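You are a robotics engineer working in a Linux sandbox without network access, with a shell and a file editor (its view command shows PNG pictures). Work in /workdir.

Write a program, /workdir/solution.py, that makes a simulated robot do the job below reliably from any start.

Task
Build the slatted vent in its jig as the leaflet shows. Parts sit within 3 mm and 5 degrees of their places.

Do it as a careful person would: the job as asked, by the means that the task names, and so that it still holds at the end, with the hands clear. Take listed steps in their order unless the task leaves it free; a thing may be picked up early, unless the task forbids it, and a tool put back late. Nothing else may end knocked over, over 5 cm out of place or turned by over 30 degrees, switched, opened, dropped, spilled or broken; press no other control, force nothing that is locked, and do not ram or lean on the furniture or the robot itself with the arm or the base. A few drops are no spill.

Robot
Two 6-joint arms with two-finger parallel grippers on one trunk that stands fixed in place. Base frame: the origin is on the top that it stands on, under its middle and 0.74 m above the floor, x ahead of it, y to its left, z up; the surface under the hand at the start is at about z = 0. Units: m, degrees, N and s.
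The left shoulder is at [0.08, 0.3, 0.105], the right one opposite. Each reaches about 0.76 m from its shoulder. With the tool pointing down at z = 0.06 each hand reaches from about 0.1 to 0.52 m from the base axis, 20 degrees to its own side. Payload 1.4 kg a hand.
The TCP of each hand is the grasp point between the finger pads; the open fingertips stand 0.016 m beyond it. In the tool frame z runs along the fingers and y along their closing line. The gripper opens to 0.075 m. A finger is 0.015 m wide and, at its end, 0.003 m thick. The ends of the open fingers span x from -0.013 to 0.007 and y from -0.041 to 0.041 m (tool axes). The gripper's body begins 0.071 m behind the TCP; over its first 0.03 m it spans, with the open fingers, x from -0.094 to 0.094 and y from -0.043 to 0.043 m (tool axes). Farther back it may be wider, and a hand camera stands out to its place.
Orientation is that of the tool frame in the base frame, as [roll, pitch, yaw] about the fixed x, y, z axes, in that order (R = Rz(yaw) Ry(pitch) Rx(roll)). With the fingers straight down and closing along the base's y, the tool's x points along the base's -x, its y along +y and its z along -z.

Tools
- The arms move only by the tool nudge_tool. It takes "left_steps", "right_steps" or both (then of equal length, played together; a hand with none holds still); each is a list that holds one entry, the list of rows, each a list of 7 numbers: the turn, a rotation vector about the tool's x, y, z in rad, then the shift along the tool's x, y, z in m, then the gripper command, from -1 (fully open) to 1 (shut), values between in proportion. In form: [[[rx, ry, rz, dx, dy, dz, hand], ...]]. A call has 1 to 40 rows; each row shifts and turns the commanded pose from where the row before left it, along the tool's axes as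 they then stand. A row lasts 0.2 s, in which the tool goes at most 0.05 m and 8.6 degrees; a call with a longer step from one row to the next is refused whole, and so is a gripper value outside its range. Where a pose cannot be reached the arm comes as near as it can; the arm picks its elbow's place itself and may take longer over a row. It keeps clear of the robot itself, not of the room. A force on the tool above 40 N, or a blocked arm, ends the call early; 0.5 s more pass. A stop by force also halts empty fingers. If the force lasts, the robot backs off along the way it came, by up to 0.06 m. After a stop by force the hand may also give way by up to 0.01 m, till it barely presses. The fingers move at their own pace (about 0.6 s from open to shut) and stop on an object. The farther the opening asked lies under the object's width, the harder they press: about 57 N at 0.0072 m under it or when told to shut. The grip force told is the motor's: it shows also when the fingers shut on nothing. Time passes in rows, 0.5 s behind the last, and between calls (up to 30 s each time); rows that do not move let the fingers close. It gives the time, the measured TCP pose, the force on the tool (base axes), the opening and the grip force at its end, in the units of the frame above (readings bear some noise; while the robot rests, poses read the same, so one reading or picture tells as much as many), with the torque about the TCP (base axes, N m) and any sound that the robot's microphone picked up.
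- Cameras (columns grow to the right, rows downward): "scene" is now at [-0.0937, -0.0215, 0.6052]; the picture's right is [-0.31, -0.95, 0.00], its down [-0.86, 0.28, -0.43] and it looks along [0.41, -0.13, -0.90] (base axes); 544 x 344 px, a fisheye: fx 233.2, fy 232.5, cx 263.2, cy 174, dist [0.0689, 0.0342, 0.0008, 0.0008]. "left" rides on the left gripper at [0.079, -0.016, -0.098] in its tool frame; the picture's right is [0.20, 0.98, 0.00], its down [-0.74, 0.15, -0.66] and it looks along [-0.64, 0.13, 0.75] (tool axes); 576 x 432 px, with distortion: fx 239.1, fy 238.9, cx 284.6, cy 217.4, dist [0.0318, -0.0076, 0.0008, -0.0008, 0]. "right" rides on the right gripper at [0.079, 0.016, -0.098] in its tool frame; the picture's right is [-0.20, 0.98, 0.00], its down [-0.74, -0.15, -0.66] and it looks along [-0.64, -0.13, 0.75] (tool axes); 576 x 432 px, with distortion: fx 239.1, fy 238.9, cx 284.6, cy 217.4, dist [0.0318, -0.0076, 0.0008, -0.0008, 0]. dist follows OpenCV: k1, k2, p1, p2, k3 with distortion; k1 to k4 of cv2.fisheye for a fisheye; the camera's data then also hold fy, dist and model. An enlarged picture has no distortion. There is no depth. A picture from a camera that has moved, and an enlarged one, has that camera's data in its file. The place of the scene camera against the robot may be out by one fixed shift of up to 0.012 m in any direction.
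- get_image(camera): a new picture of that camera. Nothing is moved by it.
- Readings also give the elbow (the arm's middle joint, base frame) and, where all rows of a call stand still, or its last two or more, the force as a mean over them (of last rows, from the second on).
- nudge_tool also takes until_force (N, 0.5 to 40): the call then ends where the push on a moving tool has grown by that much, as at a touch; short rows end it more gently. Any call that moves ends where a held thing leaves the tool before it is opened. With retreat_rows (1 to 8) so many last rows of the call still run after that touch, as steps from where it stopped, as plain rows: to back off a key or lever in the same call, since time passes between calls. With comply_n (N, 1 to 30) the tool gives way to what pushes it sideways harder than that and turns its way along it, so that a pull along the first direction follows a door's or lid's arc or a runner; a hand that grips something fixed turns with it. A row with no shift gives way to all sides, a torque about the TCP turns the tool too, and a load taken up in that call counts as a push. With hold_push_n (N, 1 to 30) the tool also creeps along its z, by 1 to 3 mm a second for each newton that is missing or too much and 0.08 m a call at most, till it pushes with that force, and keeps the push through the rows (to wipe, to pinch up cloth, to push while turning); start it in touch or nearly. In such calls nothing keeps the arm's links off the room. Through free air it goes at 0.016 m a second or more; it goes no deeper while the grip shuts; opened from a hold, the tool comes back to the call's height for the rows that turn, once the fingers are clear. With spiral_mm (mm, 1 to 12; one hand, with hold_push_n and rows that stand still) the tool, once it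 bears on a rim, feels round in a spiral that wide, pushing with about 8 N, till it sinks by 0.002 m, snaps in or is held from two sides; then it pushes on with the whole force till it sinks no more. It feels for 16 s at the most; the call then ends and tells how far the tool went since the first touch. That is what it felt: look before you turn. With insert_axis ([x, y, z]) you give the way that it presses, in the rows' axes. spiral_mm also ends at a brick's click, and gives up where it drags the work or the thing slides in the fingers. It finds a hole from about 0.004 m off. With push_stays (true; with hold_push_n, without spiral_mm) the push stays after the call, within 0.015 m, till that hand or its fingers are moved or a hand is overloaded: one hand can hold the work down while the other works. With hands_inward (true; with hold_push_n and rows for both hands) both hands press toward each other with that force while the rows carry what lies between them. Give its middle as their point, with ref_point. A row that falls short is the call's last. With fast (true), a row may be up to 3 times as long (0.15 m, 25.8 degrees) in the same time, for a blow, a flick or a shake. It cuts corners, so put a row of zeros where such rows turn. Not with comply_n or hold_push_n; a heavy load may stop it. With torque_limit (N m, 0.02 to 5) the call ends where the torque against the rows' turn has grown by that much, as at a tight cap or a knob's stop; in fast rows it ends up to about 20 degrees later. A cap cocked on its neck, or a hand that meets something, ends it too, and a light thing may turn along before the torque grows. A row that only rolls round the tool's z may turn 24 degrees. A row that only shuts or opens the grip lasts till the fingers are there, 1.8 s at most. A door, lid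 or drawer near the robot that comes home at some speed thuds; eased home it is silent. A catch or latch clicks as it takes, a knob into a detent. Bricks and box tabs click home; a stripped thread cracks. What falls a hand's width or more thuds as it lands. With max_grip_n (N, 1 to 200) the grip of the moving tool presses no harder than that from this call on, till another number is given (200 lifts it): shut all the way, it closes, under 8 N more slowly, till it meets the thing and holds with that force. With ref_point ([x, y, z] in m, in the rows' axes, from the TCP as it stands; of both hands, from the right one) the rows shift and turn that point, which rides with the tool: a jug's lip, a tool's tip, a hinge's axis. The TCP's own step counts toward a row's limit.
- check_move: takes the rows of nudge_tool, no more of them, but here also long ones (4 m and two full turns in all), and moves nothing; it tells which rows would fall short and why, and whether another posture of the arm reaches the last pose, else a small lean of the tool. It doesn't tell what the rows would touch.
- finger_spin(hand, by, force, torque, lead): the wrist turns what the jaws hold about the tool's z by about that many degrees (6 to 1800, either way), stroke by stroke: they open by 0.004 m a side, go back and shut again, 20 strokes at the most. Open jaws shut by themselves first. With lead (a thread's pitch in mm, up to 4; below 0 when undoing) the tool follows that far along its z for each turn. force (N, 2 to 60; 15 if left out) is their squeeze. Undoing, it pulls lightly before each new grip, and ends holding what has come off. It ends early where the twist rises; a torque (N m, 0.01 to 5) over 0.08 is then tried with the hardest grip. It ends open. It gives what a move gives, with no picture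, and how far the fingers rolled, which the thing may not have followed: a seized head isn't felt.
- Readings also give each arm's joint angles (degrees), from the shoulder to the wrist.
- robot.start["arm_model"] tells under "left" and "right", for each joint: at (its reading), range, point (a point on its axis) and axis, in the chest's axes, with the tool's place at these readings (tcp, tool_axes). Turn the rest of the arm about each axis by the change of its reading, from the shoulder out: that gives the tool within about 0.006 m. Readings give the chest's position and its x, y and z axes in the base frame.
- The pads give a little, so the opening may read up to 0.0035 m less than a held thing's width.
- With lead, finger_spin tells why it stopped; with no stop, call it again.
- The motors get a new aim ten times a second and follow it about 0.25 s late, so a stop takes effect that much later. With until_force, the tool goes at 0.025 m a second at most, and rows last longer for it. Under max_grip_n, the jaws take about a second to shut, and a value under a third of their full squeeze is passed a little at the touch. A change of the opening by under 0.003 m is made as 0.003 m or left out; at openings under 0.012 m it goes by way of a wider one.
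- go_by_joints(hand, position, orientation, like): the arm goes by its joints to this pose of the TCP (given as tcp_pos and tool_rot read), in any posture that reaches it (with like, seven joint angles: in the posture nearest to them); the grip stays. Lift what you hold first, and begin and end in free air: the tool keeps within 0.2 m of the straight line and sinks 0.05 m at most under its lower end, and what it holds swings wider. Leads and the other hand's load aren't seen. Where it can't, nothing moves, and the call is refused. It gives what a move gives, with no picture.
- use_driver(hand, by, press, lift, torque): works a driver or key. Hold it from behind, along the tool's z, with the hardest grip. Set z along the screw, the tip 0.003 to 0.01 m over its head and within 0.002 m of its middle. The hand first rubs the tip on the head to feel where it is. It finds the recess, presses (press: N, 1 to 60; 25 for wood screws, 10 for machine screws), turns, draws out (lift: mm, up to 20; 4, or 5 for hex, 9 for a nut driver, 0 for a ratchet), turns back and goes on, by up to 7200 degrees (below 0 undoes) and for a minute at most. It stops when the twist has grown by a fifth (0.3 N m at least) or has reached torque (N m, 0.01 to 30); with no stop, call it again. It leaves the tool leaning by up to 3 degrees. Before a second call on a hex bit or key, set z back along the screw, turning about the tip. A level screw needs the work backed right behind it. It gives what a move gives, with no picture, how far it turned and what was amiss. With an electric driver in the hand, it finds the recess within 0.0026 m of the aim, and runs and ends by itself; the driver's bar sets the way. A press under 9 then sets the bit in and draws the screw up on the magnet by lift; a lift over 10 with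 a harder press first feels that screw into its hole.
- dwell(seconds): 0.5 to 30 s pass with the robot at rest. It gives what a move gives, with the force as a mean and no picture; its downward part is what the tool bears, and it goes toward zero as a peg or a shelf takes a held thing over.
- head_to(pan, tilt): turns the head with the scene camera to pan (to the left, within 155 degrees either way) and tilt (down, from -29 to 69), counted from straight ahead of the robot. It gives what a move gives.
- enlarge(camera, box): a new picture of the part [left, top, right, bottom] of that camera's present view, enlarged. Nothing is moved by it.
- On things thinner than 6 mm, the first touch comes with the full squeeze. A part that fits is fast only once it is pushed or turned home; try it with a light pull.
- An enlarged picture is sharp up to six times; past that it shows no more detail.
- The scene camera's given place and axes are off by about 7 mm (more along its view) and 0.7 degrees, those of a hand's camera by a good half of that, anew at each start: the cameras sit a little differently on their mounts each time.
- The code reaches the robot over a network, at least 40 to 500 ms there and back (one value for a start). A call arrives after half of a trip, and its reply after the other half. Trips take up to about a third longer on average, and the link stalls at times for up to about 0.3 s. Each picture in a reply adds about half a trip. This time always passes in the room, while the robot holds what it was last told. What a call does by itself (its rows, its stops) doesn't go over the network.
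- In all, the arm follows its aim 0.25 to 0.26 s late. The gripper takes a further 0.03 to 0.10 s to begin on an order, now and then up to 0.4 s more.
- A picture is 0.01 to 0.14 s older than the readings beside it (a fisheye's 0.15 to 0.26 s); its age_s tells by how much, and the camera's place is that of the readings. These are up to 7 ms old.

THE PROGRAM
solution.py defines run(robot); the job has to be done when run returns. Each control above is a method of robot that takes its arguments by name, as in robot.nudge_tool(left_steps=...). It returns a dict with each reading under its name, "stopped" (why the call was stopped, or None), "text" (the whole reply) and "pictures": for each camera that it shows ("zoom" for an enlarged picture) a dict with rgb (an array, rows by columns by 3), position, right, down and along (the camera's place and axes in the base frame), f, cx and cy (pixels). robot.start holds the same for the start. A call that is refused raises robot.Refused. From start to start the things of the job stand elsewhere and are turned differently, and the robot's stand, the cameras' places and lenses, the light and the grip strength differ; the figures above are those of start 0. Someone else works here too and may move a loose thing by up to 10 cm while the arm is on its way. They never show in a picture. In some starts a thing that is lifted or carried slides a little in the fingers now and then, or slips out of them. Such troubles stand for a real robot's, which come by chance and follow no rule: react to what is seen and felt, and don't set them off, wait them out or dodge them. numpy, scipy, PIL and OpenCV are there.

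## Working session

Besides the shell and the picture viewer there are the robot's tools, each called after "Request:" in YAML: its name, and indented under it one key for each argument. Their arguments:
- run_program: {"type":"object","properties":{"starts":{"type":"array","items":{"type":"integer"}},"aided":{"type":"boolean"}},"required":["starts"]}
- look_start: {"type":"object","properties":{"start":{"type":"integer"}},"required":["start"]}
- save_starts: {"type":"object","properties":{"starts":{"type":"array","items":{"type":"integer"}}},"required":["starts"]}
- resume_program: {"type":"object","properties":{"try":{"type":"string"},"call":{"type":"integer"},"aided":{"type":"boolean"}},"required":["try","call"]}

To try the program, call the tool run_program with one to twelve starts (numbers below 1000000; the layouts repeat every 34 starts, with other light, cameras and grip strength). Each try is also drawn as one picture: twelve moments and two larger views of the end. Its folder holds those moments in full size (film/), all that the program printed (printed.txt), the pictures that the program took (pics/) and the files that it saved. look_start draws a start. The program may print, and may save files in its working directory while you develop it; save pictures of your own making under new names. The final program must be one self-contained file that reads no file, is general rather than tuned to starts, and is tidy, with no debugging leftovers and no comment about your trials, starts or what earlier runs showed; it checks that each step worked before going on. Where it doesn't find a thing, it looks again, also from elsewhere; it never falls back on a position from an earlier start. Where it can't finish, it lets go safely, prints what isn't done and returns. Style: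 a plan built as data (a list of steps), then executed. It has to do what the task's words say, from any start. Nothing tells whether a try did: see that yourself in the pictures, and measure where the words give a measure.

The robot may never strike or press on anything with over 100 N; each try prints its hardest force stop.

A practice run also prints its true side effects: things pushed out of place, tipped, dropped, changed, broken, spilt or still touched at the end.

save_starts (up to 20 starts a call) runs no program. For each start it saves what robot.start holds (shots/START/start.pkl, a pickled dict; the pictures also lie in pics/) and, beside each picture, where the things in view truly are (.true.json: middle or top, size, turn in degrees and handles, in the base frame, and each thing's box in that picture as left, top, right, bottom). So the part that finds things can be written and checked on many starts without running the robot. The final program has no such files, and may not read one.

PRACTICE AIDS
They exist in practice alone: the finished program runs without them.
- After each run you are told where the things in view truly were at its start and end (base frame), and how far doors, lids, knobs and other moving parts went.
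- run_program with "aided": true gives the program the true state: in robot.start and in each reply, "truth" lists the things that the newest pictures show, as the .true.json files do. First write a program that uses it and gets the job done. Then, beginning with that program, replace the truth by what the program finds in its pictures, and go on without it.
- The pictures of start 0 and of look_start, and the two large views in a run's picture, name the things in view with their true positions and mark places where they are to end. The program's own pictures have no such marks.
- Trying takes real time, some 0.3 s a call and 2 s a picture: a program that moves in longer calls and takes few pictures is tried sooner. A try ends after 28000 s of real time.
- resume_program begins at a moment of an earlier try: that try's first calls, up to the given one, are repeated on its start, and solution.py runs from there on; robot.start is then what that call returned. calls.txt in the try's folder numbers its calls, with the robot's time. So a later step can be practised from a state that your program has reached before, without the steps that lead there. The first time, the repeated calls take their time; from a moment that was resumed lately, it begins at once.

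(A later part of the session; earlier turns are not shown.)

View /workdir/pics/m.png

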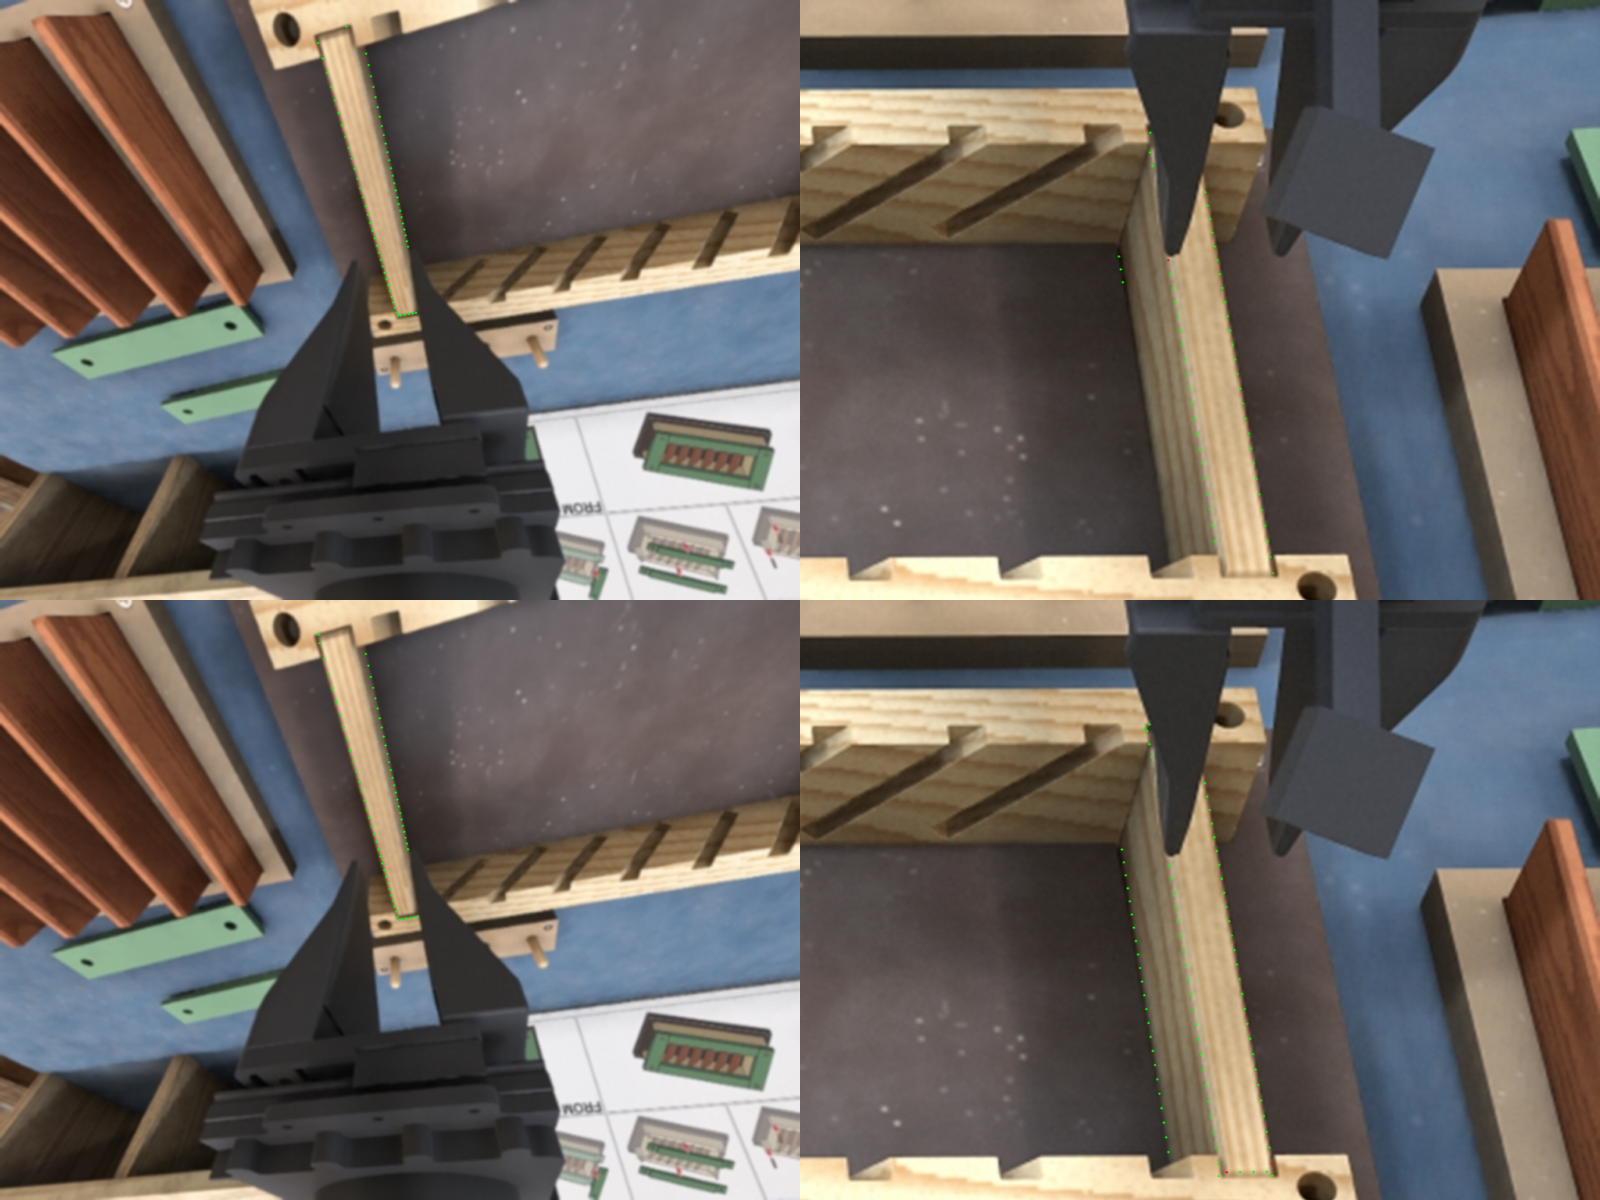

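```bash
cd /workdir && ls && wc -l src/*.py && cat src/h_bench.py
```

```text
ev
lg
lg2
pics
runs
shots
sm
solution.py
src
src_v1
src_v2
src_v3
src_v4
start0
   206 src/a_geom.py
   137 src/b_parts.py
     9 src/build.py
   297 src/c_see.py
    61 src/d_kin.py
   182 src/debug.py
    65 src/dev.py
   264 src/e_arm.py
     4 src/ed.py
   274 src/f_find.py
    58 src/g_plan.py
   261 src/h_bench.py
   413 src/i_grip.py
   386 src/j_do.py
    21 src/kin0.py
    14 src/mont.py
    49 src/sim0.py
     7 src/truth.py
    16 src/x8.py
    23 src/x9.py
    45 src/xl2.py
    44 src/xlib.py
  2836 total


# ---------------------------------------------------------------- what is known of the bench

class Bench:
    """The fixtures, the loose and the seated parts, and the looks that keep their poses true."""

    HEAD_ANGLES = ((0, 57), (-12, 62), (12, 52))
    SURVEY_STRIPS = (-0.52, -0.18, 0.1, 0.4)
    CLEARLY_ABSENT, CLEARLY_THERE = -4, 3

    def __init__(self, robot, arms):
        self.robot, self.arms = robot, arms
        self.fixtures = [Body("stand", shape, pose(), exact=False) for shape in STAND]
        self.loose, self.seated, self.mistaken = [], {}, []
        self.jig = self.scene = self.lens = None
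        self.has_changed = False

    def things(self, but=None):
        return [thing for thing in self.fixtures + self.loose + list(self.seated.values()) if thing is not but]

    def bodies(self, but=None):
        return self.things(but) + [body for arm in self.arms for body in arm.bodies + [arm.held] if body]

    def missing(self, kind):
        return kind.count - sum(getattr(body, "kind", None) is kind for body in self.bodies())

    def misses_any(self):
        return any(self.missing(kind) > 0 for kind in KIT)

    def forget(self, part):
        """Notes that a loose part is not where it was thought to be."""
        self.loose.remove(part)
        part.attach(None, part.cov)
        self.mistaken.append(part)

    def seat(self, step):
        """Where the step's part belongs, given how the parts that take it have come to lie."""
        home = self.jig.T @ step.home
        if not step.anchors:
            return home
        planned = np.array([apply(self.jig.T, point) for _, point in step.anchors])
        actual = np.array([apply(self.seated[host].world @ inv(STEPS[host].home), point) for host, point in step.anchors])
        (a, b), (c, d) = (planned[-1] - planned[0])[:2], (actual[-1] - actual[0])[:2]
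        twist = rot("z", np.arctan2(a * d - b * c, a * c + b * d) / DEG)
        return pose(actual.mean(0) * (1, 1, 0)) @ twist @ pose(-planned.mean(0) * (1, 1, 0)) @ home

    def way_out(self, step):
        return self.jig.T[:3, :3] @ step.way_out

    def is_home(self, step):
        part = self.seated.get(step.name)
        return part is not None and part.stand_out < (3 if part.presses < 3 else 4.5) * MM

    def headroom(self, part):
        """How far a part can safely be raised, in view of the shelves."""
        shelves, points = [body for body in self.fixtures if body.name == "shelf"], apply(part.world, part.shape.points)
        is_beneath = Obstacles(shelves).distances(points * (1, 1, 0) + SHELF_UNDERSIDE * UP, floor=False).min() < 0.012
        return SHELF_UNDERSIDE - 0.02 - points[:, 2].max() if is_beneath else np.inf

    def free_places(self, kind):
        """The poses at which the kind's holder, if it has one, can take a part."""
        places = [fixture.T @ place for holder in HOLDERS for fixture in self.fixtures for place in holder.places
                  if holder.kind is kind and fixture.name == holder.name]
        return [T for T in places if all(apart(T, part.world)[0] > 0.015 for part in self.loose)]

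    def presence(self, part, views):
        """How much better the views are explained with the part than without it."""
        others, around = self.bodies(but=part), [thing for thing in self.things(but=part) if thing.exact]
        return (Fit(views, around + [part], others + [part], []).run((3,)).evidence()
                - Fit(views, around, others, []).run((3,)).evidence())

    # -- with the scene camera

    def zoom(self, points, margin=0.0):
        """An enlarged scene view that holds the given points."""
        points = (points[:, None] + box(both(margin), both(margin), [0])).reshape(-1, 3)
        pixels = project(self.lens, apply(inv(self.scene.T), points))
        size = np.array(self.lens["rgb"].shape[1::-1])
        low = np.clip(pixels.min(0), 0, size - 20)
        high = np.clip(pixels.max(0), low + 20, size)
        picture = self.robot.enlarge(camera="scene", box=[int(edge) for edge in (*low, *high)])
        return View(picture["pictures"]["zoom"], self.scene)

    def _overview(self):
        views = [self.zoom(box((0.12, 0.6), (y - 0.19, y + 0.19), (0, 0.05))) for y in self.SURVEY_STRIPS]
        return Survey(views, self.mistaken, self.jig)

    def find_jig(self):
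        """Turns the head to the bench, from one angle after another till it finds the jig."""
        for pan, tilt in self.HEAD_ANGLES:
            self.robot.head_to(pan=pan, tilt=tilt)
            self.robot.dwell(seconds=0.5)
            self.lens = self.robot.get_image(camera="scene")["pictures"]["scene"]
            self.scene = Frame(camera_pose(self.lens), cov=spread((6, 6, 8), 0.8))
            survey = self._overview()
            found = survey.find_fixture("jig", JIG, [], camera=self.scene)
            if found:
                self.jig = survey.jig = found[0]
                self.scene.cov = spread(0.3, 0.03)
                found += [Body("shelf", shape, pose(), self.jig, exact=False) for shape in SHELVES]
                self.fixtures += [body for body in found + [survey.find_leaflet()] if body]
                return self.find_missing(survey, may_have_fallen=False)
        raise Setback("the jig is not to be seen")

    def survey(self):
        """Looks over the whole bench: forgets the parts that have gone, and searches for them."""
        survey = self._overview()
        self.has_changed = False
        self.loose = [part for part in self.loose if part.parent or self._still_there(survey, part)]
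        self.find_missing(survey)

    def _still_there(self, survey, part):
        fit = Fit(survey.views, [part], self.bodies(), [part]).run((6, 4))
        fit.undo()
        return fit.support()[0] > 0.36 and survey.fills(part, self.things(but=part))

    def find_missing(self, survey, may_have_fallen=True):
        """Searches a survey for the holders and the parts whose places are not known."""
        offered = [holder.kind for holder in HOLDERS]
        for kind in sorted(KIT, key=lambda kind: kind in offered):
            if kind in offered:
                self._find_holder(survey, HOLDERS[offered.index(kind)])
            while ((kinds := [other for other in look_alikes(kind) if self.missing(other) > 0])
                   and (part := survey.find_part(kinds, self.bodies(), may_have_fallen))):
                self.loose.append(part)

    def _find_holder(self, survey, holder):
        fixture = next((body for body in self.fixtures if body.name == holder.name), None)
        if fixture is None:
            found = survey.find_fixture(holder.name, holder.shape, self.bodies(), holder) or []
            self.fixtures += found[:1]
            parts = found[1:]
        elif self.missing(holder.kind) > 0:
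            views = [self.zoom(fixture.corners(), 0.02)]
            parts = [Part(holder.kind, inv(fixture.T) @ T, fixture) for T in self.free_places(holder.kind)]
            parts = [part for part in parts if self.presence(part, views) > self.CLEARLY_THERE]
        else:
            parts = []
        for part in parts[:self.missing(holder.kind)]:
            part.cov = spread((0.4, 0.3, 0.05), (0.8, 0.8 if part.kind is DOWEL else 0.05, 0.2))
            self.loose.append(part)

    def _frame_survey(self):
        return Survey([self.zoom(apply(self.jig.T, box(both(0.12), both(0.19), (0, 0.08))))], [], self.jig)

    def check_frame(self):
        """Forgets the seated parts that have left their seats."""
        survey, parts = self._frame_survey(), list(self.seated.values())
        Fit(survey.views, [self.jig] + parts, self.bodies(), [self.scene] + parts).run((5, 3))
        for name, part in list(self.seated.items()):
            if (self.presence(part, survey.views) < 3 * self.CLEARLY_ABSENT
                    or survey.colour_seen(part, self.bodies(but=part), 1) < 0.15):
                print(f"The {name} has left its seat.")
                del self.seated[name]

    def find_in_seat(self, step, least):
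        """Counts a missing part as seated if its colour shows in the step's guides, and its presence is above `least`."""
        if step.name not in self.seated and self.missing(step.kind) > 0:
            part = Part(step.kind, shifted(self.seat(step), self.way_out(step) * 0.8))
            if (self._fit_in_guides(part, step, [self.zoom(part.corners(), 0.04)]) > least
                    and self._frame_survey().colour_seen(part, self.bodies(), 1) > 0.6):
                self.seated[step.name] = part

    def _fit_in_guides(self, part, step, views):
        """Fits a part somewhere between where it is thought to be and the step's seat; gives its presence there."""
        home, axis = self.seat(step), unit(self.way_out(step))
        home = min((home @ twin for twin in step.kind.twins), key=lambda T: apart(T, part.T)[1])
        farthest = max((part.T[:3, 3] - home[:3, 3]) @ axis, 0)
        length, width, _ = part.shape.high
        hanging = [rot(about, sign * min(3 * MM / half / DEG, 10)) for about, half in (("y", length), ("x", width))
                   for sign in (-1, 1)]
        guesses = ([part.T] + [shifted(home, axis * out) for out in np.arange(0, farthest + 4 * MM, 4 * MM)]
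                   + [shifted(home @ tilt, axis * 3 * MM) for tilt in hanging if step.nestle.any()])
        bodies, scores = self.bodies(but=part) + [part], []
        for T in guesses:
            part.T, part.cov = T, spread(0.7, 0.5)
            Fit(views, [part], bodies, [part]).run((5, 3))
            scores.append((self.presence(part, views), part.T))
        presence, part.T = max(scores, key=lambda entry: entry[0])
        part.cov, part.stand_out = spread(0.3, 0.15), ((part.corners() - apply(home, part.shape.corners)) @ axis).max()
        return presence

    # -- with a hand's camera

    def look(self, arm, near=None):
        """Fits the hand's pose, what it holds and the things round it; the scene camera helps at the points `near`."""
        views, bodies, eye = [arm.view()], self.bodies(), arm.camera.world[:3, 3]
        offered = [other.held for other in self.arms if other.held and other.held.is_adrift]
        watched = [thing for thing in self.things() + offered if thing.exact
                   and np.linalg.norm(thing.corners() - eye, axis=1).min() < 0.4]
        adrift = [thing for thing in watched if getattr(thing, "is_adrift", False)]
        doubt = np.sqrt(np.trace(arm.tool.cov[:3, :3])) / 0.12 + np.sqrt(np.trace(arm.tool.cov[3:, 3:]))
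        reach = int(np.clip(2.5 * doubt * views[0].lens["f"], 12, 50))
        Fit(views, [thing for thing in watched if thing not in adrift], bodies, [arm.tool]).run((reach, 6), search=True)
        if near is not None:
            views.append(self.zoom(near, 0.035))
        for part in adrift:
            Fit(views, [part], bodies, [part]).run((20, 6), search=True)
        held = [arm.held] if arm.held else []
        if held:
            self._follow_load(arm.held, views, bodies)
        movable = [thing for thing in watched if thing is not self.jig] + held + [self.scene] * (len(views) - 1)
        fit = Fit(views, watched + held, bodies, [arm.tool] + movable).run((5, 3))
        arm.tool.cov = fit.cov_of(arm.tool)
        arm.learn()
        for part in self.loose:
            support, count = fit.support(part)
            if part.parent is None and count >= 40 and support < 0.3 and not part.was_missed:
                self.has_changed = part.was_missed = True
        return fit

    def survey_by_hand(self, arm):
        self.find_missing(Survey([arm.plain_view()], self.mistaken, self.jig))

    @staticmethod
    def _follow_load(part, views, bodies):
        """Puts a held part where it was gripped or last slid to, unless the views clearly show a new slide."""
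        def evidence_at(T):
            part.T = T
            return Fit(views, [part], bodies, [part]).run((5,)).evidence()

        evidence, grip = max(((evidence_at(T), T) for T in part.grips), key=lambda entry: entry[0])
        cov, sideways = part.cov, min(5, part.shape.high[0] / MM / 2)
        part.T, part.cov = grip, cov + spread_from(pose(-FINGERTIP) @ grip, spread((sideways, 0, 5), (0, 4, 0)))
        slid = Fit(views, [part], bodies, [part]).run((24, 8, 5), search=True)
        if slid.support()[0] > 0.38 and slid.evidence() > evidence + 0.1 * abs(evidence) + 3:
            grip = step_pose(step_between(pose(), part.T @ inv(grip)) * (1, 0, 1, 0, 1, 0)) @ grip
            part.grips[1:] = [grip]
        part.T, part.cov = grip, cov

    def watch_load(self, arm, near=None):
        """Looks, and makes sure that the part is still in the fingers."""
        if not arm.has_load:
            raise Setback(f"the {arm.held.name} has slipped out")
        return self.look(arm, near)

    @staticmethod
    def take(arm, part):
        """Notes that the fingers have closed on the part, which puts it midway between their pads."""
        part.attach(arm.tool, None)
        normal = max(part.T[:3, 1:3].T, key=lambda axis: abs(axis[1]))
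        square = pose(FINGERTIP) @ pose(rotation=turn(np.cross(normal, (0, np.sign(normal[1]), 0)))) @ pose(-FINGERTIP)
        part.T = square @ part.T
        part.T[1, 3] = 0
        lengthwise = np.clip(part.shape.high[0] / MM / 70, 0.8, 1.6)
        doubt = spread((lengthwise, 0.3, 0.7), (0.4, 0.6, 0.3))
        part.cov = spread_from(pose(-FINGERTIP) @ part.T, doubt)
        part.grips, part.is_adrift, arm.held = [part.T], False, part

    def check_seated(self, arm, step):
        """Makes sure that a part which has been let go is in its seat, and finds how far it still stands out."""
        part = self.seated[step.name]
        released = part.T
        part.T = min((self.seat(step) @ twin for twin in step.kind.twins), key=lambda T: apart(T, released)[1])
        part.cov = spread(0.7, 0.5)
        views = self.look(arm, part.corners()).views
        part.T = released
        if self._fit_in_guides(part, step, views) < self.CLEARLY_ABSENT:
            del self.seated[step.name]
            raise Setback(f"the {step.name} is not in its seat")
```

```bash
cd /workdir && cat src/j_do.py
```

```text
# ---------------------------------------------------------------- working a held part into its seat

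class Seating:
    """Brings the part that an arm holds from above its seat down into it."""

    GAP = 7 * MM
    PUSHES = ((2, None), (4, None), (5, "shift"), (6, "wiggle"), (5, "shift"), (8, "wiggle"), (7, "shift"), (10, "wiggle"))

    def __init__(self, bench, step, stand):
        self.bench, self.step, self.stand, self.arm, self.part = bench, step, stand, stand.arm, stand.arm.held
        way_out = bench.way_out(step)
        self.axis, self.slide = unit(way_out), np.linalg.norm(way_out)
        heights = apply(bench.seat(step) @ stand.twin, self.part.shape.corners) @ self.axis
        self.lowest = self.part.shape.corners[heights < heights.min() + 0.3 * MM]

    def underside(self):
        """The corners of the part that go in first, in the tool's frame."""
        return apply(self.part.T, self.lowest)

    def tool(self, way=pose()):
        return self.bench.seat(self.step) @ way @ self.stand.twin @ inv(self.part.T)

    def tool_out(self, out, aside=0):
        return shifted(self.tool(), self.axis * out + aside)

    def entry(self):
        return self.tool(self.step.way_in[0])

    def look(self):
        self.bench.watch_load(self.arm, apply(self.entry(), self.underside()))

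    def still_out(self):
        corners = apply(self.part.T, self.part.shape.corners)
        return (apply(self.arm.tool.T, corners) - apply(self.tool(), corners))[:, 2].max() / self.axis[2]

    def has_entered(self):
        return self.still_out() < self.slide - 2.2 * MM

    def wiggle(self, size, aside=0):
        arm = self.arm
        arm.wiggle(arm.landing(self.tool_out(self.still_out(), aside), self.underside(), arm.SHOULDER | arm.FINE)[0], size)

    def enter(self):
        """Sets the part on the mouth of its guides and works it in; tells whether it has entered."""
        arm = self.arm
        arm.go([arm.raised(arm.joints_for(self.entry()), self.GAP)], pace=0.01)
        arm.settle(arm.landing(self.entry(), self.underside(), arm.SHOULDER | arm.FINE)[0], arm.FINE)
        shoulder = arm.aim(self.look, self.entry, self.underside, self.step.kind.play * MM / 2)
        arm.way_back = self.axis
        arm.lower(shoulder + 7 * MM / arm.lever(arm.joints))
        if len(self.step.way_in) > 1:
            arm.follow([arm.joints_for(self.tool(way)) for way in self.step.way_in[1:]], pace=0.002)
        self.look()
        for size in (0.7, 1.3):
            if not self.has_entered():
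                self.wiggle(size)
                arm.lower(arm.joints[1] + 2 * MM / arm.lever(arm.joints))
                self.look()
        return self.has_entered()

    def aside(self, count, remedy):
        """How far to the side the part is pressed in this push; the later the push, the more firmly."""
        nestle = self.bench.jig.T[:3, :3] @ self.step.nestle * min(1 + count / 2, 2.5)
        along = self.part.world[:3, 0]
        downhill = along * (-np.sign(along[2]) if abs(along[2]) > 0.6 * DEG else (-1) ** (count // 2))
        shift = downhill * (2.5 * MM + 0.3 * np.linalg.norm(nestle)) * (remedy == "shift")
        return nestle + shift

    def push_home(self):
        """Pushes the part home, or nearly. Where one end hangs, it eases off and shifts the part towards the other."""
        arm, short = self.arm, self.stand.short
        for count, (push, remedy) in enumerate(self.PUSHES):
            aside = self.aside(count, remedy)
            if count and aside.any():
                arm.ease(self.tool_out(min(self.still_out() + 0.7 * MM, self.slide - 3.8 * MM), aside))
            aside *= self.still_out() < self.slide - 2.7 * MM
            arm.follow(arm.line(self.tool_out(short - push * MM, aside)), pace=0.005)
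            if remedy == "wiggle":
                self.wiggle(0.7, aside)
            self.look()
            if self.still_out() < 1.2 * short + 2.5 * MM:
                return True
            if self.still_out() > self.slide - 1.4 * MM:
                return False
        return self.still_out() < short + 7.5 * MM

    def back_out(self):
        self.arm.follow(self.arm.line(self.tool_out(self.slide + 3 * MM)), pace=0.004)
        self.arm.way_back = None

    def run(self):
        for _ in range(4):
            if self.enter() and self.push_home():
                return
            self.back_out()
        raise Setback(f"the {self.step.name} does not go in")


# ---------------------------------------------------------------- doing the job

class Builder:
    """Carries out the steps of the plan, and sets right what goes wrong."""

    # Places of the left hand from the jig (x, y, z, heading, least lean); the right hand's are their mirror images.
    BEARINGS = ((0, 0.1, 0.17, -20, 18), (0.02, 0.04, 0.12, -70, 18))
    LOOKOUTS = ((0.11, 0.2, 0.12, -90, 0), (-0.04, 0.18, 0.13, -90, 0), (0.04, 0.28, 0.13, 0, 0), (-0.03, 0.33, 0.13, 70, 0))
    TURNS_FOR_A_STEP = 14

    def __init__(self, robot):
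        self.troubles = (Setback, robot.Refused, np.linalg.LinAlgError)
        self.arms = [Arm(robot, hand) for hand in HANDS]
        self.bench = Bench(robot, self.arms)
        self.planner = Planner(self.bench)
        self.turns = Counter()

    def prepare(self):
        for arm in self.arms:
            arm.calibrate_camera()
            arm.go([arm.raised(arm.joints, 0.1), arm.parked])
            arm.fall_in_step()
        self.bench.find_jig()
        for arm, place in itertools.product(self.arms, self.BEARINGS):
            self.look_from(arm, *place)
        if self.bench.misses_any():
            self.search()

    # -- getting about

    def travel(self, arm, goal):
        route = self.planner.route(arm, goal)
        if not route:
            raise Setback(f"the {arm.hand} arm has no clear way")
        arm.go(route, pace=0.03 if arm.held else 0.04)

    def withdraw(self, arm, distance):
        """Takes the hand back the way it came in, and a little up."""
        tool = shifted(arm.tool.T, arm.way_back * distance)
        line = arm.line(tool) if room_of(arm.joints_for(tool)) > DEG else [arm.raised(arm.joints, distance)]
        rise = lifted(arm, tool, 0.015, arm.opening, self.planner.obstacles())
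        arm.way_back = None
        arm.follow(line + [arm.raised(line[-1], 0.015) if rise is None else rise], pace=0.008)

    def park(self, but=None):
        """Takes the arms out of the way; where one of them hems in the other, it goes first."""
        for arm, other in itertools.permutations(self.arms):
            if arm is not but and not arm.is_parked:
                if not other.is_parked and not self.planner.route(arm, arm.parked):
                    self.travel(other, other.parked)
                self.travel(arm, arm.parked)
            if arm is not but and not arm.in_step:
                arm.fall_in_step()

    def look_from(self, arm, x, y, z, heading, least_lean):
        """Takes the hand to a place, if it can get there, and looks; tells whether it did."""
        side = np.sign(ARM_BASE[arm.hand][1])
        for lean in range(least_lean, 31, 6):
            tool = pointing_down(apply(self.bench.jig.T, (x, side * y, z)), side * heading, lean)
            if reach_cost(arm, tool) < np.inf and arm.clearance(arm.joints_for(tool), arm.opening, self.planner.obstacles()) > 0.01:
                self.park(but=arm)
                self.travel(arm, arm.joints_for(tool))
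                self.bench.look(arm)
                return True
        return False

    def search(self):
        """Looks over the bench with the scene camera and then, while parts are missing, with the hands' cameras."""
        self.park()
        self.bench.survey()
        for arm, place in itertools.product(self.arms, self.LOOKOUTS):
            if self.bench.misses_any() and self.look_from(arm, *place):
                self.bench.survey_by_hand(arm)

    def approach(self, part, stand, sink=0.0):
        """Steers the fingers by sight to their stand at a part, from above."""
        arm = stand.arm
        tips = FINGERTIP + box(both(0.015), both(stand.opening / 2), [0])

        def tool():
            return tilted(part.world @ stand.hold.tool, stand.tilt)

        def look():
            support, count = self.bench.look(arm).support(part)
            if part in self.bench.loose and part.parent is None and count >= 15 and support < 0.3:
                self.bench.forget(part)
                raise Setback(f"the {part.name} is not where it was")
            if self.bench.has_changed:
                raise Setback("a part has been moved")

        self.park(but=arm)
        arm.asked_opening = stand.opening
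        self.travel(arm, lifted(arm, tool(), LIFT, stand.opening, self.planner.obstacles()))
        look()
        arm.go([arm.raised(arm.joints_for(tool()), part.kind.grip_depth * MM + 0.012)])
        shoulder = arm.aim(look, tool, lambda: tips, 1.5 * MM)
        arm.way_back = UP
        for _ in range(3):
            arm.lower(shoulder + sink / arm.lever(arm.joints))
            look()
            shoulder = arm.landing(tool(), tips, arm.SHOULDER)[0][1]
            left = (shoulder - arm.joints[1]) * arm.lever(arm.joints)
            if left > 12 * MM:
                raise Setback(f"something is in the way of the {arm.hand} hand")
            if left < 1.5 * MM - sink:
                break

    @staticmethod
    def close_on(part, stand):
        stand.arm.set_opening(0)
        return -4 * MM < stand.arm.opening - width_in(part.kind, stand.hold.tool) < 2.5 * MM

    @staticmethod
    def let_go(arm, opening):
        """Opens the fingers without strain in the arm."""
        arm.relax()
        arm.set_opening(opening)
        arm.held = None

    # -- the legs of a way

    def pick(self, part, stand):
        arm, is_thin = stand.arm, part.shape.size_in(part.world)[2] < 0.01
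        part.T = part.T @ stand.twin
        self.approach(part, stand, sink=2 * MM * is_thin)
        if not self.close_on(part, stand):
            self.bench.forget(part)
            raise Setback(f"the fingers did not close on the {part.name}")
        self.bench.loose.remove(part)
        self.bench.take(arm, part)
        self.bench.watch_load(arm)
        obstacles, start, top = self.planner.obstacles(), arm.tool.T.copy(), min(LIFT, self.bench.headroom(part))
        rise = [lifted(arm, start, share * top, arm.opening, obstacles) for share in (0.1, 0.2, 0.4, 0.7, 1)]
        arm.follow([joints for joints in rise if joints is not None] or [arm.raised(arm.joints, top)], pace=0.012)
        arm.way_back = None
        self.bench.watch_load(arm)

    def seat(self, step, stand):
        arm, part, bench = stand.arm, stand.arm.held, self.bench
        seating = Seating(bench, step, stand)
        self.park(but=arm)
        self.travel(arm, lifted(arm, seating.entry(), LIFT / 2, arm.opening, self.planner.obstacles()))
        bench.watch_load(arm)
        seating.run()
        self.let_go(arm, stand.opening)
        part.attach(None, spread(1, 1))
        if step.name in STEPS:
            bench.seated[step.name] = part
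        else:
            part.T = bench.seat(step) @ stand.twin
            part.cov, part.was_missed = on_a_top(part.T, 2, 1, 0.05), False
            bench.loose.append(part)
        self.withdraw(arm, (part.kind.grip_depth + 8) * MM)
        if step.name in STEPS:
            bench.check_seated(arm, step)
        else:
            bench.look(arm)

    def hand_over(self, place, giver, stand):
        arm, part, bench = stand.arm, giver.held, self.bench
        hold, clear = stand.twin @ stand.hold.tool, (part.kind.grip_depth + 14) * MM
        self.park(but=giver)
        self.travel(giver, giver.joints_for(place @ inv(part.T)))
        bench.watch_load(giver)
        grip, grip_cov = part.T, part.cov
        part.is_adrift, part.cov = True, grip_cov + spread_from(grip, giver.tool.cov) + spread(3, 1.5)
        arm.asked_opening = stand.opening
        self.travel(arm, arm.joints_for(drawn_back(part.world @ hold, Planner.RUN_UP)))
        arm.way_back = -arm.tool.T[:3, 2]
        for back in (clear, clear, clear / 2, 0, 0):
            support, count = bench.look(arm).support(part)
            if support < 0.3 or not giver.has_load:
                raise Setback(f"the {part.name} is not to be seen in the {giver.hand} hand")
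            arm.follow(arm.line(drawn_back(part.world @ hold, back)), pace=0.005)
        bench.look(arm)
        if not self.close_on(part, stand):
            raise Setback(f"the fingers did not close on the {part.name}")
        part.T = part.T @ stand.twin
        bench.take(arm, part)
        arm.way_back, giver.way_back = None, -giver.tool.T[:3, 2]
        self.let_go(giver, giver.opening + 0.02)
        self.withdraw(giver, Planner.RUN_UP)
        bench.watch_load(arm)

    def push(self, part, stand, shift):
        arm, bench = stand.arm, self.bench
        step = next((STEPS[name] for name, seated in bench.seated.items() if seated is part), None)
        self.approach(part, stand)
        arm.follow(arm.line(shifted(arm.tool.T, shift)), pace=0.005)
        if step:
            part.presses += 1
            arm.wiggle(arm.joints, 0.5)
        else:
            part.T, bench.has_changed = shifted(part.T, shift - unit(shift) * 0.01), True
        arm.way_back = unit(2 * UP - unit(shift))
        self.withdraw(arm, 0.025)
        if step:
            bench.check_seated(arm, step)

    def let_down(self, arm):
        """Lowers the held part till it meets what is beneath it, and leaves it there."""
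        obstacles, points = self.planner.obstacles(), apply(arm.held.world, arm.held.shape.points[::5])
        drop = next(drop for drop in np.arange(0, 1, 2 * MM) if obstacles.distances(points - drop * UP).min() <= 0)
        arm.follow(arm.line(shifted(arm.tool.T, -drop * UP)), pace=0.005)
        self.let_go(arm, arm.opening + 10 * MM)
        arm.way_back, self.bench.has_changed = UP, True
        self.withdraw(arm, 0.03)

    def carry_out(self, way):
        actions = {Pick: self.pick, Seat: self.seat, HandOver: self.hand_over, Push: self.push, LetDown: self.let_down}
        try:
            for leg in way.legs:
                actions[type(leg)](*leg)
        except Setback:
            self.planner.distrust(way)
            raise

    # -- after a setback

    def free_hands(self):
        """Draws the hands back, puts down what they hold, and parks them."""
        for arm in self.arms:
            if not arm.is_parked:
                arm.relax()
            if arm.has_load:
                arm.held.is_adrift = False
            else:
                arm.held = None
                arm.set_opening(max(arm.opening + 10 * MM, arm.asked_opening) if arm.asked_opening == 0 else arm.asked_opening)
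            if arm.way_back is not None:
                self.withdraw(arm, 0.06 if arm.held else 0.035)
        for arm in self.arms:
            if arm.held:
                self.carry_out(self.planner.way_to_rest(arm))
        self.park()

    def recover(self, step):
        """Frees the hands, and finds out anew where everything is."""
        self.free_hands()
        self.bench.check_frame()
        self.bench.find_in_seat(step, Bench.CLEARLY_THERE)
        self.search()
        self.bench.find_in_seat(step, Bench.CLEARLY_ABSENT / 2)

    # -- the steps

    def undone(self):
        return [step for step in PLAN if not self.bench.is_home(step)]

    def advance(self, step):
        """Brings a part to the step's seat, or nearer to it."""
        bench, part = self.bench, self.bench.seated.get(step.name)
        if part and part.presses >= 3:
            bench.loose.append(bench.seated.pop(step.name))
            part.presses, part.is_adrift = 0, True
        if bench.has_changed or bench.missing(step.kind) > 0:
            self.search()
        self.carry_out(self.planner.way_for(step))
        if not self.undone():
            self.park()
            bench.check_frame()

    def attempt(self, action, *arguments):
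        """Tells whether the action went through without a setback."""
        try:
            action(*arguments)
            return True
        except self.troubles as trouble:
            print(f"Setback: {trouble}.")
            return False

    def build(self):
        """Works at the first step that is not done, till all are done or one has had all its turns."""
        while (steps := self.undone()) and self.turns[steps[0].name] < self.TURNS_FOR_A_STEP:
            self.turns[steps[0].name] += 1
            if not self.attempt(self.advance, steps[0]):
                any(self.attempt(self.recover, steps[0]) for _ in range(3))


def run(robot):
    builder = Builder(robot)
    if builder.attempt(builder.prepare) or builder.bench.jig:
        builder.build()
        any(builder.attempt(builder.free_hands) for _ in range(3))
    undone = ", ".join(step.name for step in builder.undone())
    print(f"Not done: {undone}." if undone else "The vent is built.")
```

```bash
cd /workdir && cat src/g_plan.py src/b_parts.py
```

```text
# ---------------------------------------------------------------- the plan

# A step seats one part; its figures are in the jig's axes, in mm and degrees.
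#   home     the part's place
#   way_out  leads from there to where the part first meets its guides
#   way_in   shifts and tilts from home: where the part is set on, and how it is then worked in
#   nestle   the side to which it is held while it goes home, so as to leave room for later parts
#   anchors  points on earlier parts that take it
Step = namedtuple("Step", "name kind home way_out way_in nestle anchors")
LEVEL = (0, 0, 0)


def step(name, kind, place, facing, way_out, anchors=(), way_in=None, nestle=(0, 0, 0)):
    poses = [inv(facing) @ step_pose(np.r_[np.array(shift) * MM, np.array(tilt) * DEG]) @ facing
             for shift, tilt in way_in or [(way_out, LEVEL)]]
    return Step(name, kind, pose(np.array(place) * MM) @ facing, np.array(way_out) * MM, poses, np.array(nestle) * MM,
                [(host, np.array(point) * MM) for host, point in anchors])


ALONG, ACROSS, SLANT = rot("z", -90), pose(), rot("x", 45)
SIDES = {"near": -1, "far": 1}
ENDS = {"left": 1, "right": -1}
UP_THE_SLANT = unit((0, -1, 1))
CORNER_FIRST = [((0, -2.5, 10.4), (-1.5, -4, 0)), ((-4, 2, 6), (-1.5, -4, 0)), ((-1.5, 1.5, -2), LEVEL)]
DOWN_THE_SLANT = [(UP_THE_SLANT * SLAT_SLIDE, LEVEL), (UP_THE_SLANT * (SLAT_SLIDE - 12), LEVEL)]


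def on_jambs(y):
    return [(f"{side} jamb", (sign * JAMB_X, y, FRAME_TOP)) for side, sign in SIDES.items()]


def on_dowels(sides, ends):
    return [(f"{side} {end} dowel", (SIDES[side] * JAMB_X, ENDS[end] * DOWEL_Y, FRAME_TOP + 11))
            for side in sides for end in ends]


PLAN = (
    [step(kind.name, kind, (sign * JAMB_X, 0, 35), ALONG, (0, 0, JIG_TOP - GROOVE_FLOOR), way_in=CORNER_FIRST)
     for kind, sign in ((NEAR_JAMB, -1), (FAR_JAMB, 1))]
    + [step(f"{end} end board", BOARD, (0, sign * BOARD_Y, 35), ACROSS, (0, 0, 46), on_jambs(sign * BOARD_Y))
       for end, sign in ENDS.items()]
    + [step(f"slat {k + 1}", SLAT, (0, mouth + 19.7, 38.3), SLANT, UP_THE_SLANT * SLAT_SLIDE, on_jambs(mouth),
            way_in=DOWN_THE_SLANT) for k, mouth in enumerate(SLAT_MOUTHS)]
    + [step(f"{side} {end} dowel", DOWEL, (x * JAMB_X, y * DOWEL_Y, FRAME_TOP + 19 - DOWEL_SLIDE), ACROSS,
            (0, 0, DOWEL_SLIDE), [(f"{side} jamb", (x * JAMB_X, y * DOWEL_Y, FRAME_TOP))])
       for end, y in ENDS.items() for side, x in SIDES.items()]
    + [step(f"{side} long facing", LONG_FACING, (sign * JAMB_X, 0, FRAME_TOP + 6), ALONG, (0, 0, 38 - DOWEL_SLIDE),
            on_dowels([side], ENDS), nestle=(sign * 2, 0, 0)) for side, sign in SIDES.items()]
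    + [step(f"{end} short facing", SHORT_FACING, (0, sign * DOWEL_Y, FRAME_TOP + 6), ACROSS, (0, 0, 32 - DOWEL_SLIDE),
            on_dowels(SIDES, [end]), nestle=(0, sign * 3, 0)) for end, sign in ENDS.items()])
STEPS = {entry.name: entry for entry in PLAN}


def interim_step(kind, home, drop):
    """A step that lets a part down by `drop` into a place outside the frame."""
    return Step(f"{kind.name} to be put aside", kind, home, drop * UP, [inv(home) @ shifted(home, drop * UP)], 0 * UP, [])


# ---------------------------------------------------------------- the kit, in mm

# Mean and spread of each material's colour against the bench: red over blue, green, brightness (all logs).
COLOURS = {"bench": ((0, 0, -0.1), (0.09, 0.04, 0.5)),
           "jig": ((0.48, -0.065, -0.25), (0.06, 0.025, 0.4)),
           "holder": ((0.63, 0.01, -0.05), (0.08, 0.028, 0.4)),
           "pine": ((0.72, 0.07, 0.2), (0.13, 0.028, 0.45)),
           "cedar": ((1.12, -0.12, -0.5), (0.16, 0.05, 0.6)),
           "green": ((0.27, 0.3, 0), (0.1, 0.08, 0.6)),
           "paper": ((0.35, -0.01, 0.55), (0.05, 0.025, 0.25)),
           "robot": ((0.31, -0.01, -0.6), (0.07, 0.03, 0.4))}

JIG_TOP, GROOVE_FLOOR, FRAME_TOP = 18.0, 12.0, 58.0
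JAMB_X, BOARD_Y, DOWEL_Y = 69.2, 122.2, 136.6
SLAT_MOUTHS = 65.7 - 34.0 * np.arange(6)
SLAT_SLIDE = 52.0
DOWEL_SLIDE = 22.0


def both(half):
    return -half, half


def jig_shape():
    top = (GROOVE_FLOOR, JIG_TOP)
    solids = [box(both(98.1), both(165.3), (0, GROOVE_FLOOR)), box(both(59.6), both(115.4), top)]
    for s in (-1, 1):
        solids += [box((s * 78.75, s * 98.1), both(165.3), top), box(both(78.75), (s * 145.9, s * 165.3), top),
                   box(both(59.6), (s * 129.0, s * 145.9), top)]
    return Shape(solids, "jig")


def jamb_shape(side):
    """A jamb with its housings on the given side: two upright ones and six stopped ones at 45 degrees."""
    face, inner, outer, gap = (3 * side, 9 * side), 115.75, 128.6, 6.65 / np.sqrt(2)
    drop = SLAT_SLIDE / np.sqrt(2)
    low = 23 - drop - gap / 2
    solids = [box(both(145), (-9 * side, 3 * side), both(23)), box(both(inner), face, (-23, low)),
              box((-145, -outer), face, both(23)), box((outer, 145), face, both(23))]
    left = [(-inner, low), (-inner, 23)]
    for mouth in -SLAT_MOUTHS:
        foot, stop = (mouth - gap - 23 + low, low), (mouth - drop + gap / 2, low)
        solids += [prism(left + [(mouth - gap, 23), foot], 1, face),
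                   prism([foot, stop, (stop[0] - gap, low + gap)], 1, face)]
        left = [stop, (mouth + gap, 23)]
    solids.append(prism(left + [(inner, 23), (inner, low)], 1, face))
    return Shape(solids, "pine", [((x, 0, 23), 4.28, 1) for x in both(DOWEL_Y)], pitch=3)


def board_shape(half, ease, taper, colour):
    """A board whose top and bottom edges are eased all round."""
    x, y, z = half
    return Shape([np.vstack([box(both(x), both(y), both(z - taper)),
                             box(both(x - ease), both(y - ease), both(z))])], colour, pitch=3)


def dowel_shape():
    return Shape([np.vstack([rod(4.04, both(17.2)), rod(2.9, both(19))])], "pine", pitch=2)


def facing_shape(half, hole, lap, side):
    """A facing whose ends are halved; they keep the half on the given side."""
    return Shape([box(both(half), both(18), (0, 6 * side)), box(both(lap), both(18), (0, -6 * side))],
                 "green", [((x, 0, max(0, 6 * side)), 4.66, 1) for x in both(hole)])


# Twins are the turns that leave a part unchanged; play is how far off it may meet its seat and still go in.
# The fingers reach grip_depth down its faces, at one of the offsets along it and with one of the leans.
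Kind = namedtuple("Kind", "name shape count twins play grip_depth grip_offsets leans")
HALF_TURNS = [pose(), rot("z", 180)]
BOX_TURNS = HALF_TURNS + [rot("x", 180), rot("y", 180)]
ROD_TURNS = [rot("z", a) @ rot("x", b) for b in (0, 180) for a in range(0, 360, 15)]
LONG_GRIPS, SHORT_GRIPS = (0, 20, -20, 40, -40, 65, -65), (0, 15, -15, 35, -35)
LEANS = (0, 10, -10, 20, -20, 30, 40, 50)
NEAR_JAMB = Kind("near jamb", jamb_shape(1), 1, [pose()], 1.5, 24, LONG_GRIPS, LEANS)
FAR_JAMB = NEAR_JAMB._replace(name="far jamb", shape=jamb_shape(-1))
BOARD = Kind("end board", board_shape((65.55, 6, 23), 1.2, 1.6, "pine"), 2, BOX_TURNS, 1.4, 20, SHORT_GRIPS, LEANS)
SLAT = Kind("slat", board_shape((65.35, 3, 24), 1.1, 2.2, "cedar"), 6, BOX_TURNS, 1.9, 12, (0, 15, -15), LEANS)
DOWEL = Kind("dowel", dowel_shape(), 4, ROD_TURNS, 1.2, 11, (0,), (0, 10, 20, 30, 40))
LONG_FACING = Kind("long facing", facing_shape(154.5, DOWEL_Y, 118, -1), 2, HALF_TURNS, 1.6, 8.5, LONG_GRIPS, LEANS)
SHORT_FACING = Kind("short facing", facing_shape(87.2, JAMB_X, 50.7, 1), 2, HALF_TURNS, 1.4, 8.5, SHORT_GRIPS, LEANS)
KIT = [NEAR_JAMB, FAR_JAMB, BOARD, SLAT, DOWEL, LONG_FACING, SHORT_FACING]

JIG = jig_shape()
Holder = namedtuple("Holder", "name shape kind places")
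RACK = Holder("slat rack", Shape([box(both(76), both(113.8), (0, 15.7))], "holder"), SLAT,
              [pose((0, (95 - 38 * k) * MM, 28 * MM)) for k in range(6)])
BLOCK_HOLES = [57 - 38 * k for k in range(4)]
BLOCK = Holder("dowel block", Shape([box(both(18.1), both(76.3), (0, 14))], "holder",
                                    [((0, y, 14), 4.3, 1) for y in BLOCK_HOLES]), DOWEL,
               [pose((0, y * MM, 22 * MM)) for y in BLOCK_HOLES])
HOLDERS = (RACK, BLOCK)

# The bench's two shelves, from the jig; and the leaflet, from the middle of its foot.
SHELVES = [Shape([box((281, 530), side * np.array(ys), zs)], "pine", pitch=200) for side in (-1, 1)
           for ys, zs in (((248, 657), (115, 132)), ((248, 266), (0, 115)), ((441, 459), (0, 115)), ((637, 657), (0, 115)))]
SHELF_UNDERSIDE = 0.115
BENCH_AREA = (0.34, -0.585, 0.705)
LEAFLET = Shape([box((0, 60), both(230), (-30, 340))], "paper", pitch=200)
LEAFLET_LEAN = 23


# ---------------------------------------------------------------- the robot's own shapes, in mm

FINGERTIP = np.array([1, 0, 16]) * MM
FULL_OPENING = 0.075


def finger_shape(side, near_rail):
    """A finger with its pad at y = 0; its carriage rides on the rail near the camera or on the other."""
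    tip, knee = box((-4.9, 6.6), (0, 2.8), [16]), box((-29.5, 7.8), (0.8, 7.2), [-13])
    shoulder = box((-71.5, 7.2), (4.4, 24.4), [-52.7])
    solids = [np.vstack([tip, knee]), np.vstack([knee, shoulder]), box((-93, 7.2), (4.4, 24.4), (-62, -52.7)),
              box((-27.6, 7.2) if near_rail else (-93, -44.5), (-33.5, 24.4), (-67.7, -62))]
    return Shape([solid * [1, side, 1] for solid in solids], "robot", pitch=3)


def camera_shape(mount):
    """A hand's camera and the bar that carries it, in the tool's frame."""
    case = apply(mount, box(both(14), both(14), (-22, -3)) * MM) / MM
    joint = box(both(5.5), both(5.5), both(5.5))
    return Shape([case, np.vstack([joint + case.mean(0) - (0, 0, 3), joint + (-44, 0, -133)])], "robot", pitch=8)


FINGERS = {hand: [finger_shape(side, (side > 0) == (hand == "left")) for side in (-1, 1)] for hand in HANDS}
PALM = Shape([box((-96, 4), both(44), (-86, -69)), rod(34, (-190, -86)) + [-44, 0, 0],
              box((-95, -70), both(16), (-112, -86))], "robot", pitch=12)
STAND = [Shape([solid], "robot", pitch=200) for solid in (
    box(both(58), both(58), (0, 40)), box((-110, 30), both(35), (0, 660)),
    box((25, 100), (190, 410), (0, 10)), box((25, 100), (-410, -190), (0, 10)))]
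LINK_SHAPES = [Shape([solid], "robot", pitch=30) for solid in (
    box(both(60), both(60), (-105, 40)),
    box(both(45), both(50), (-40, 305)),
    np.vstack([box((-85, 40), both(45), (-40, 60)), box((-100, -20), both(45), (270, 280))]),
    box(both(70), both(42), (-35, 110)))]
```

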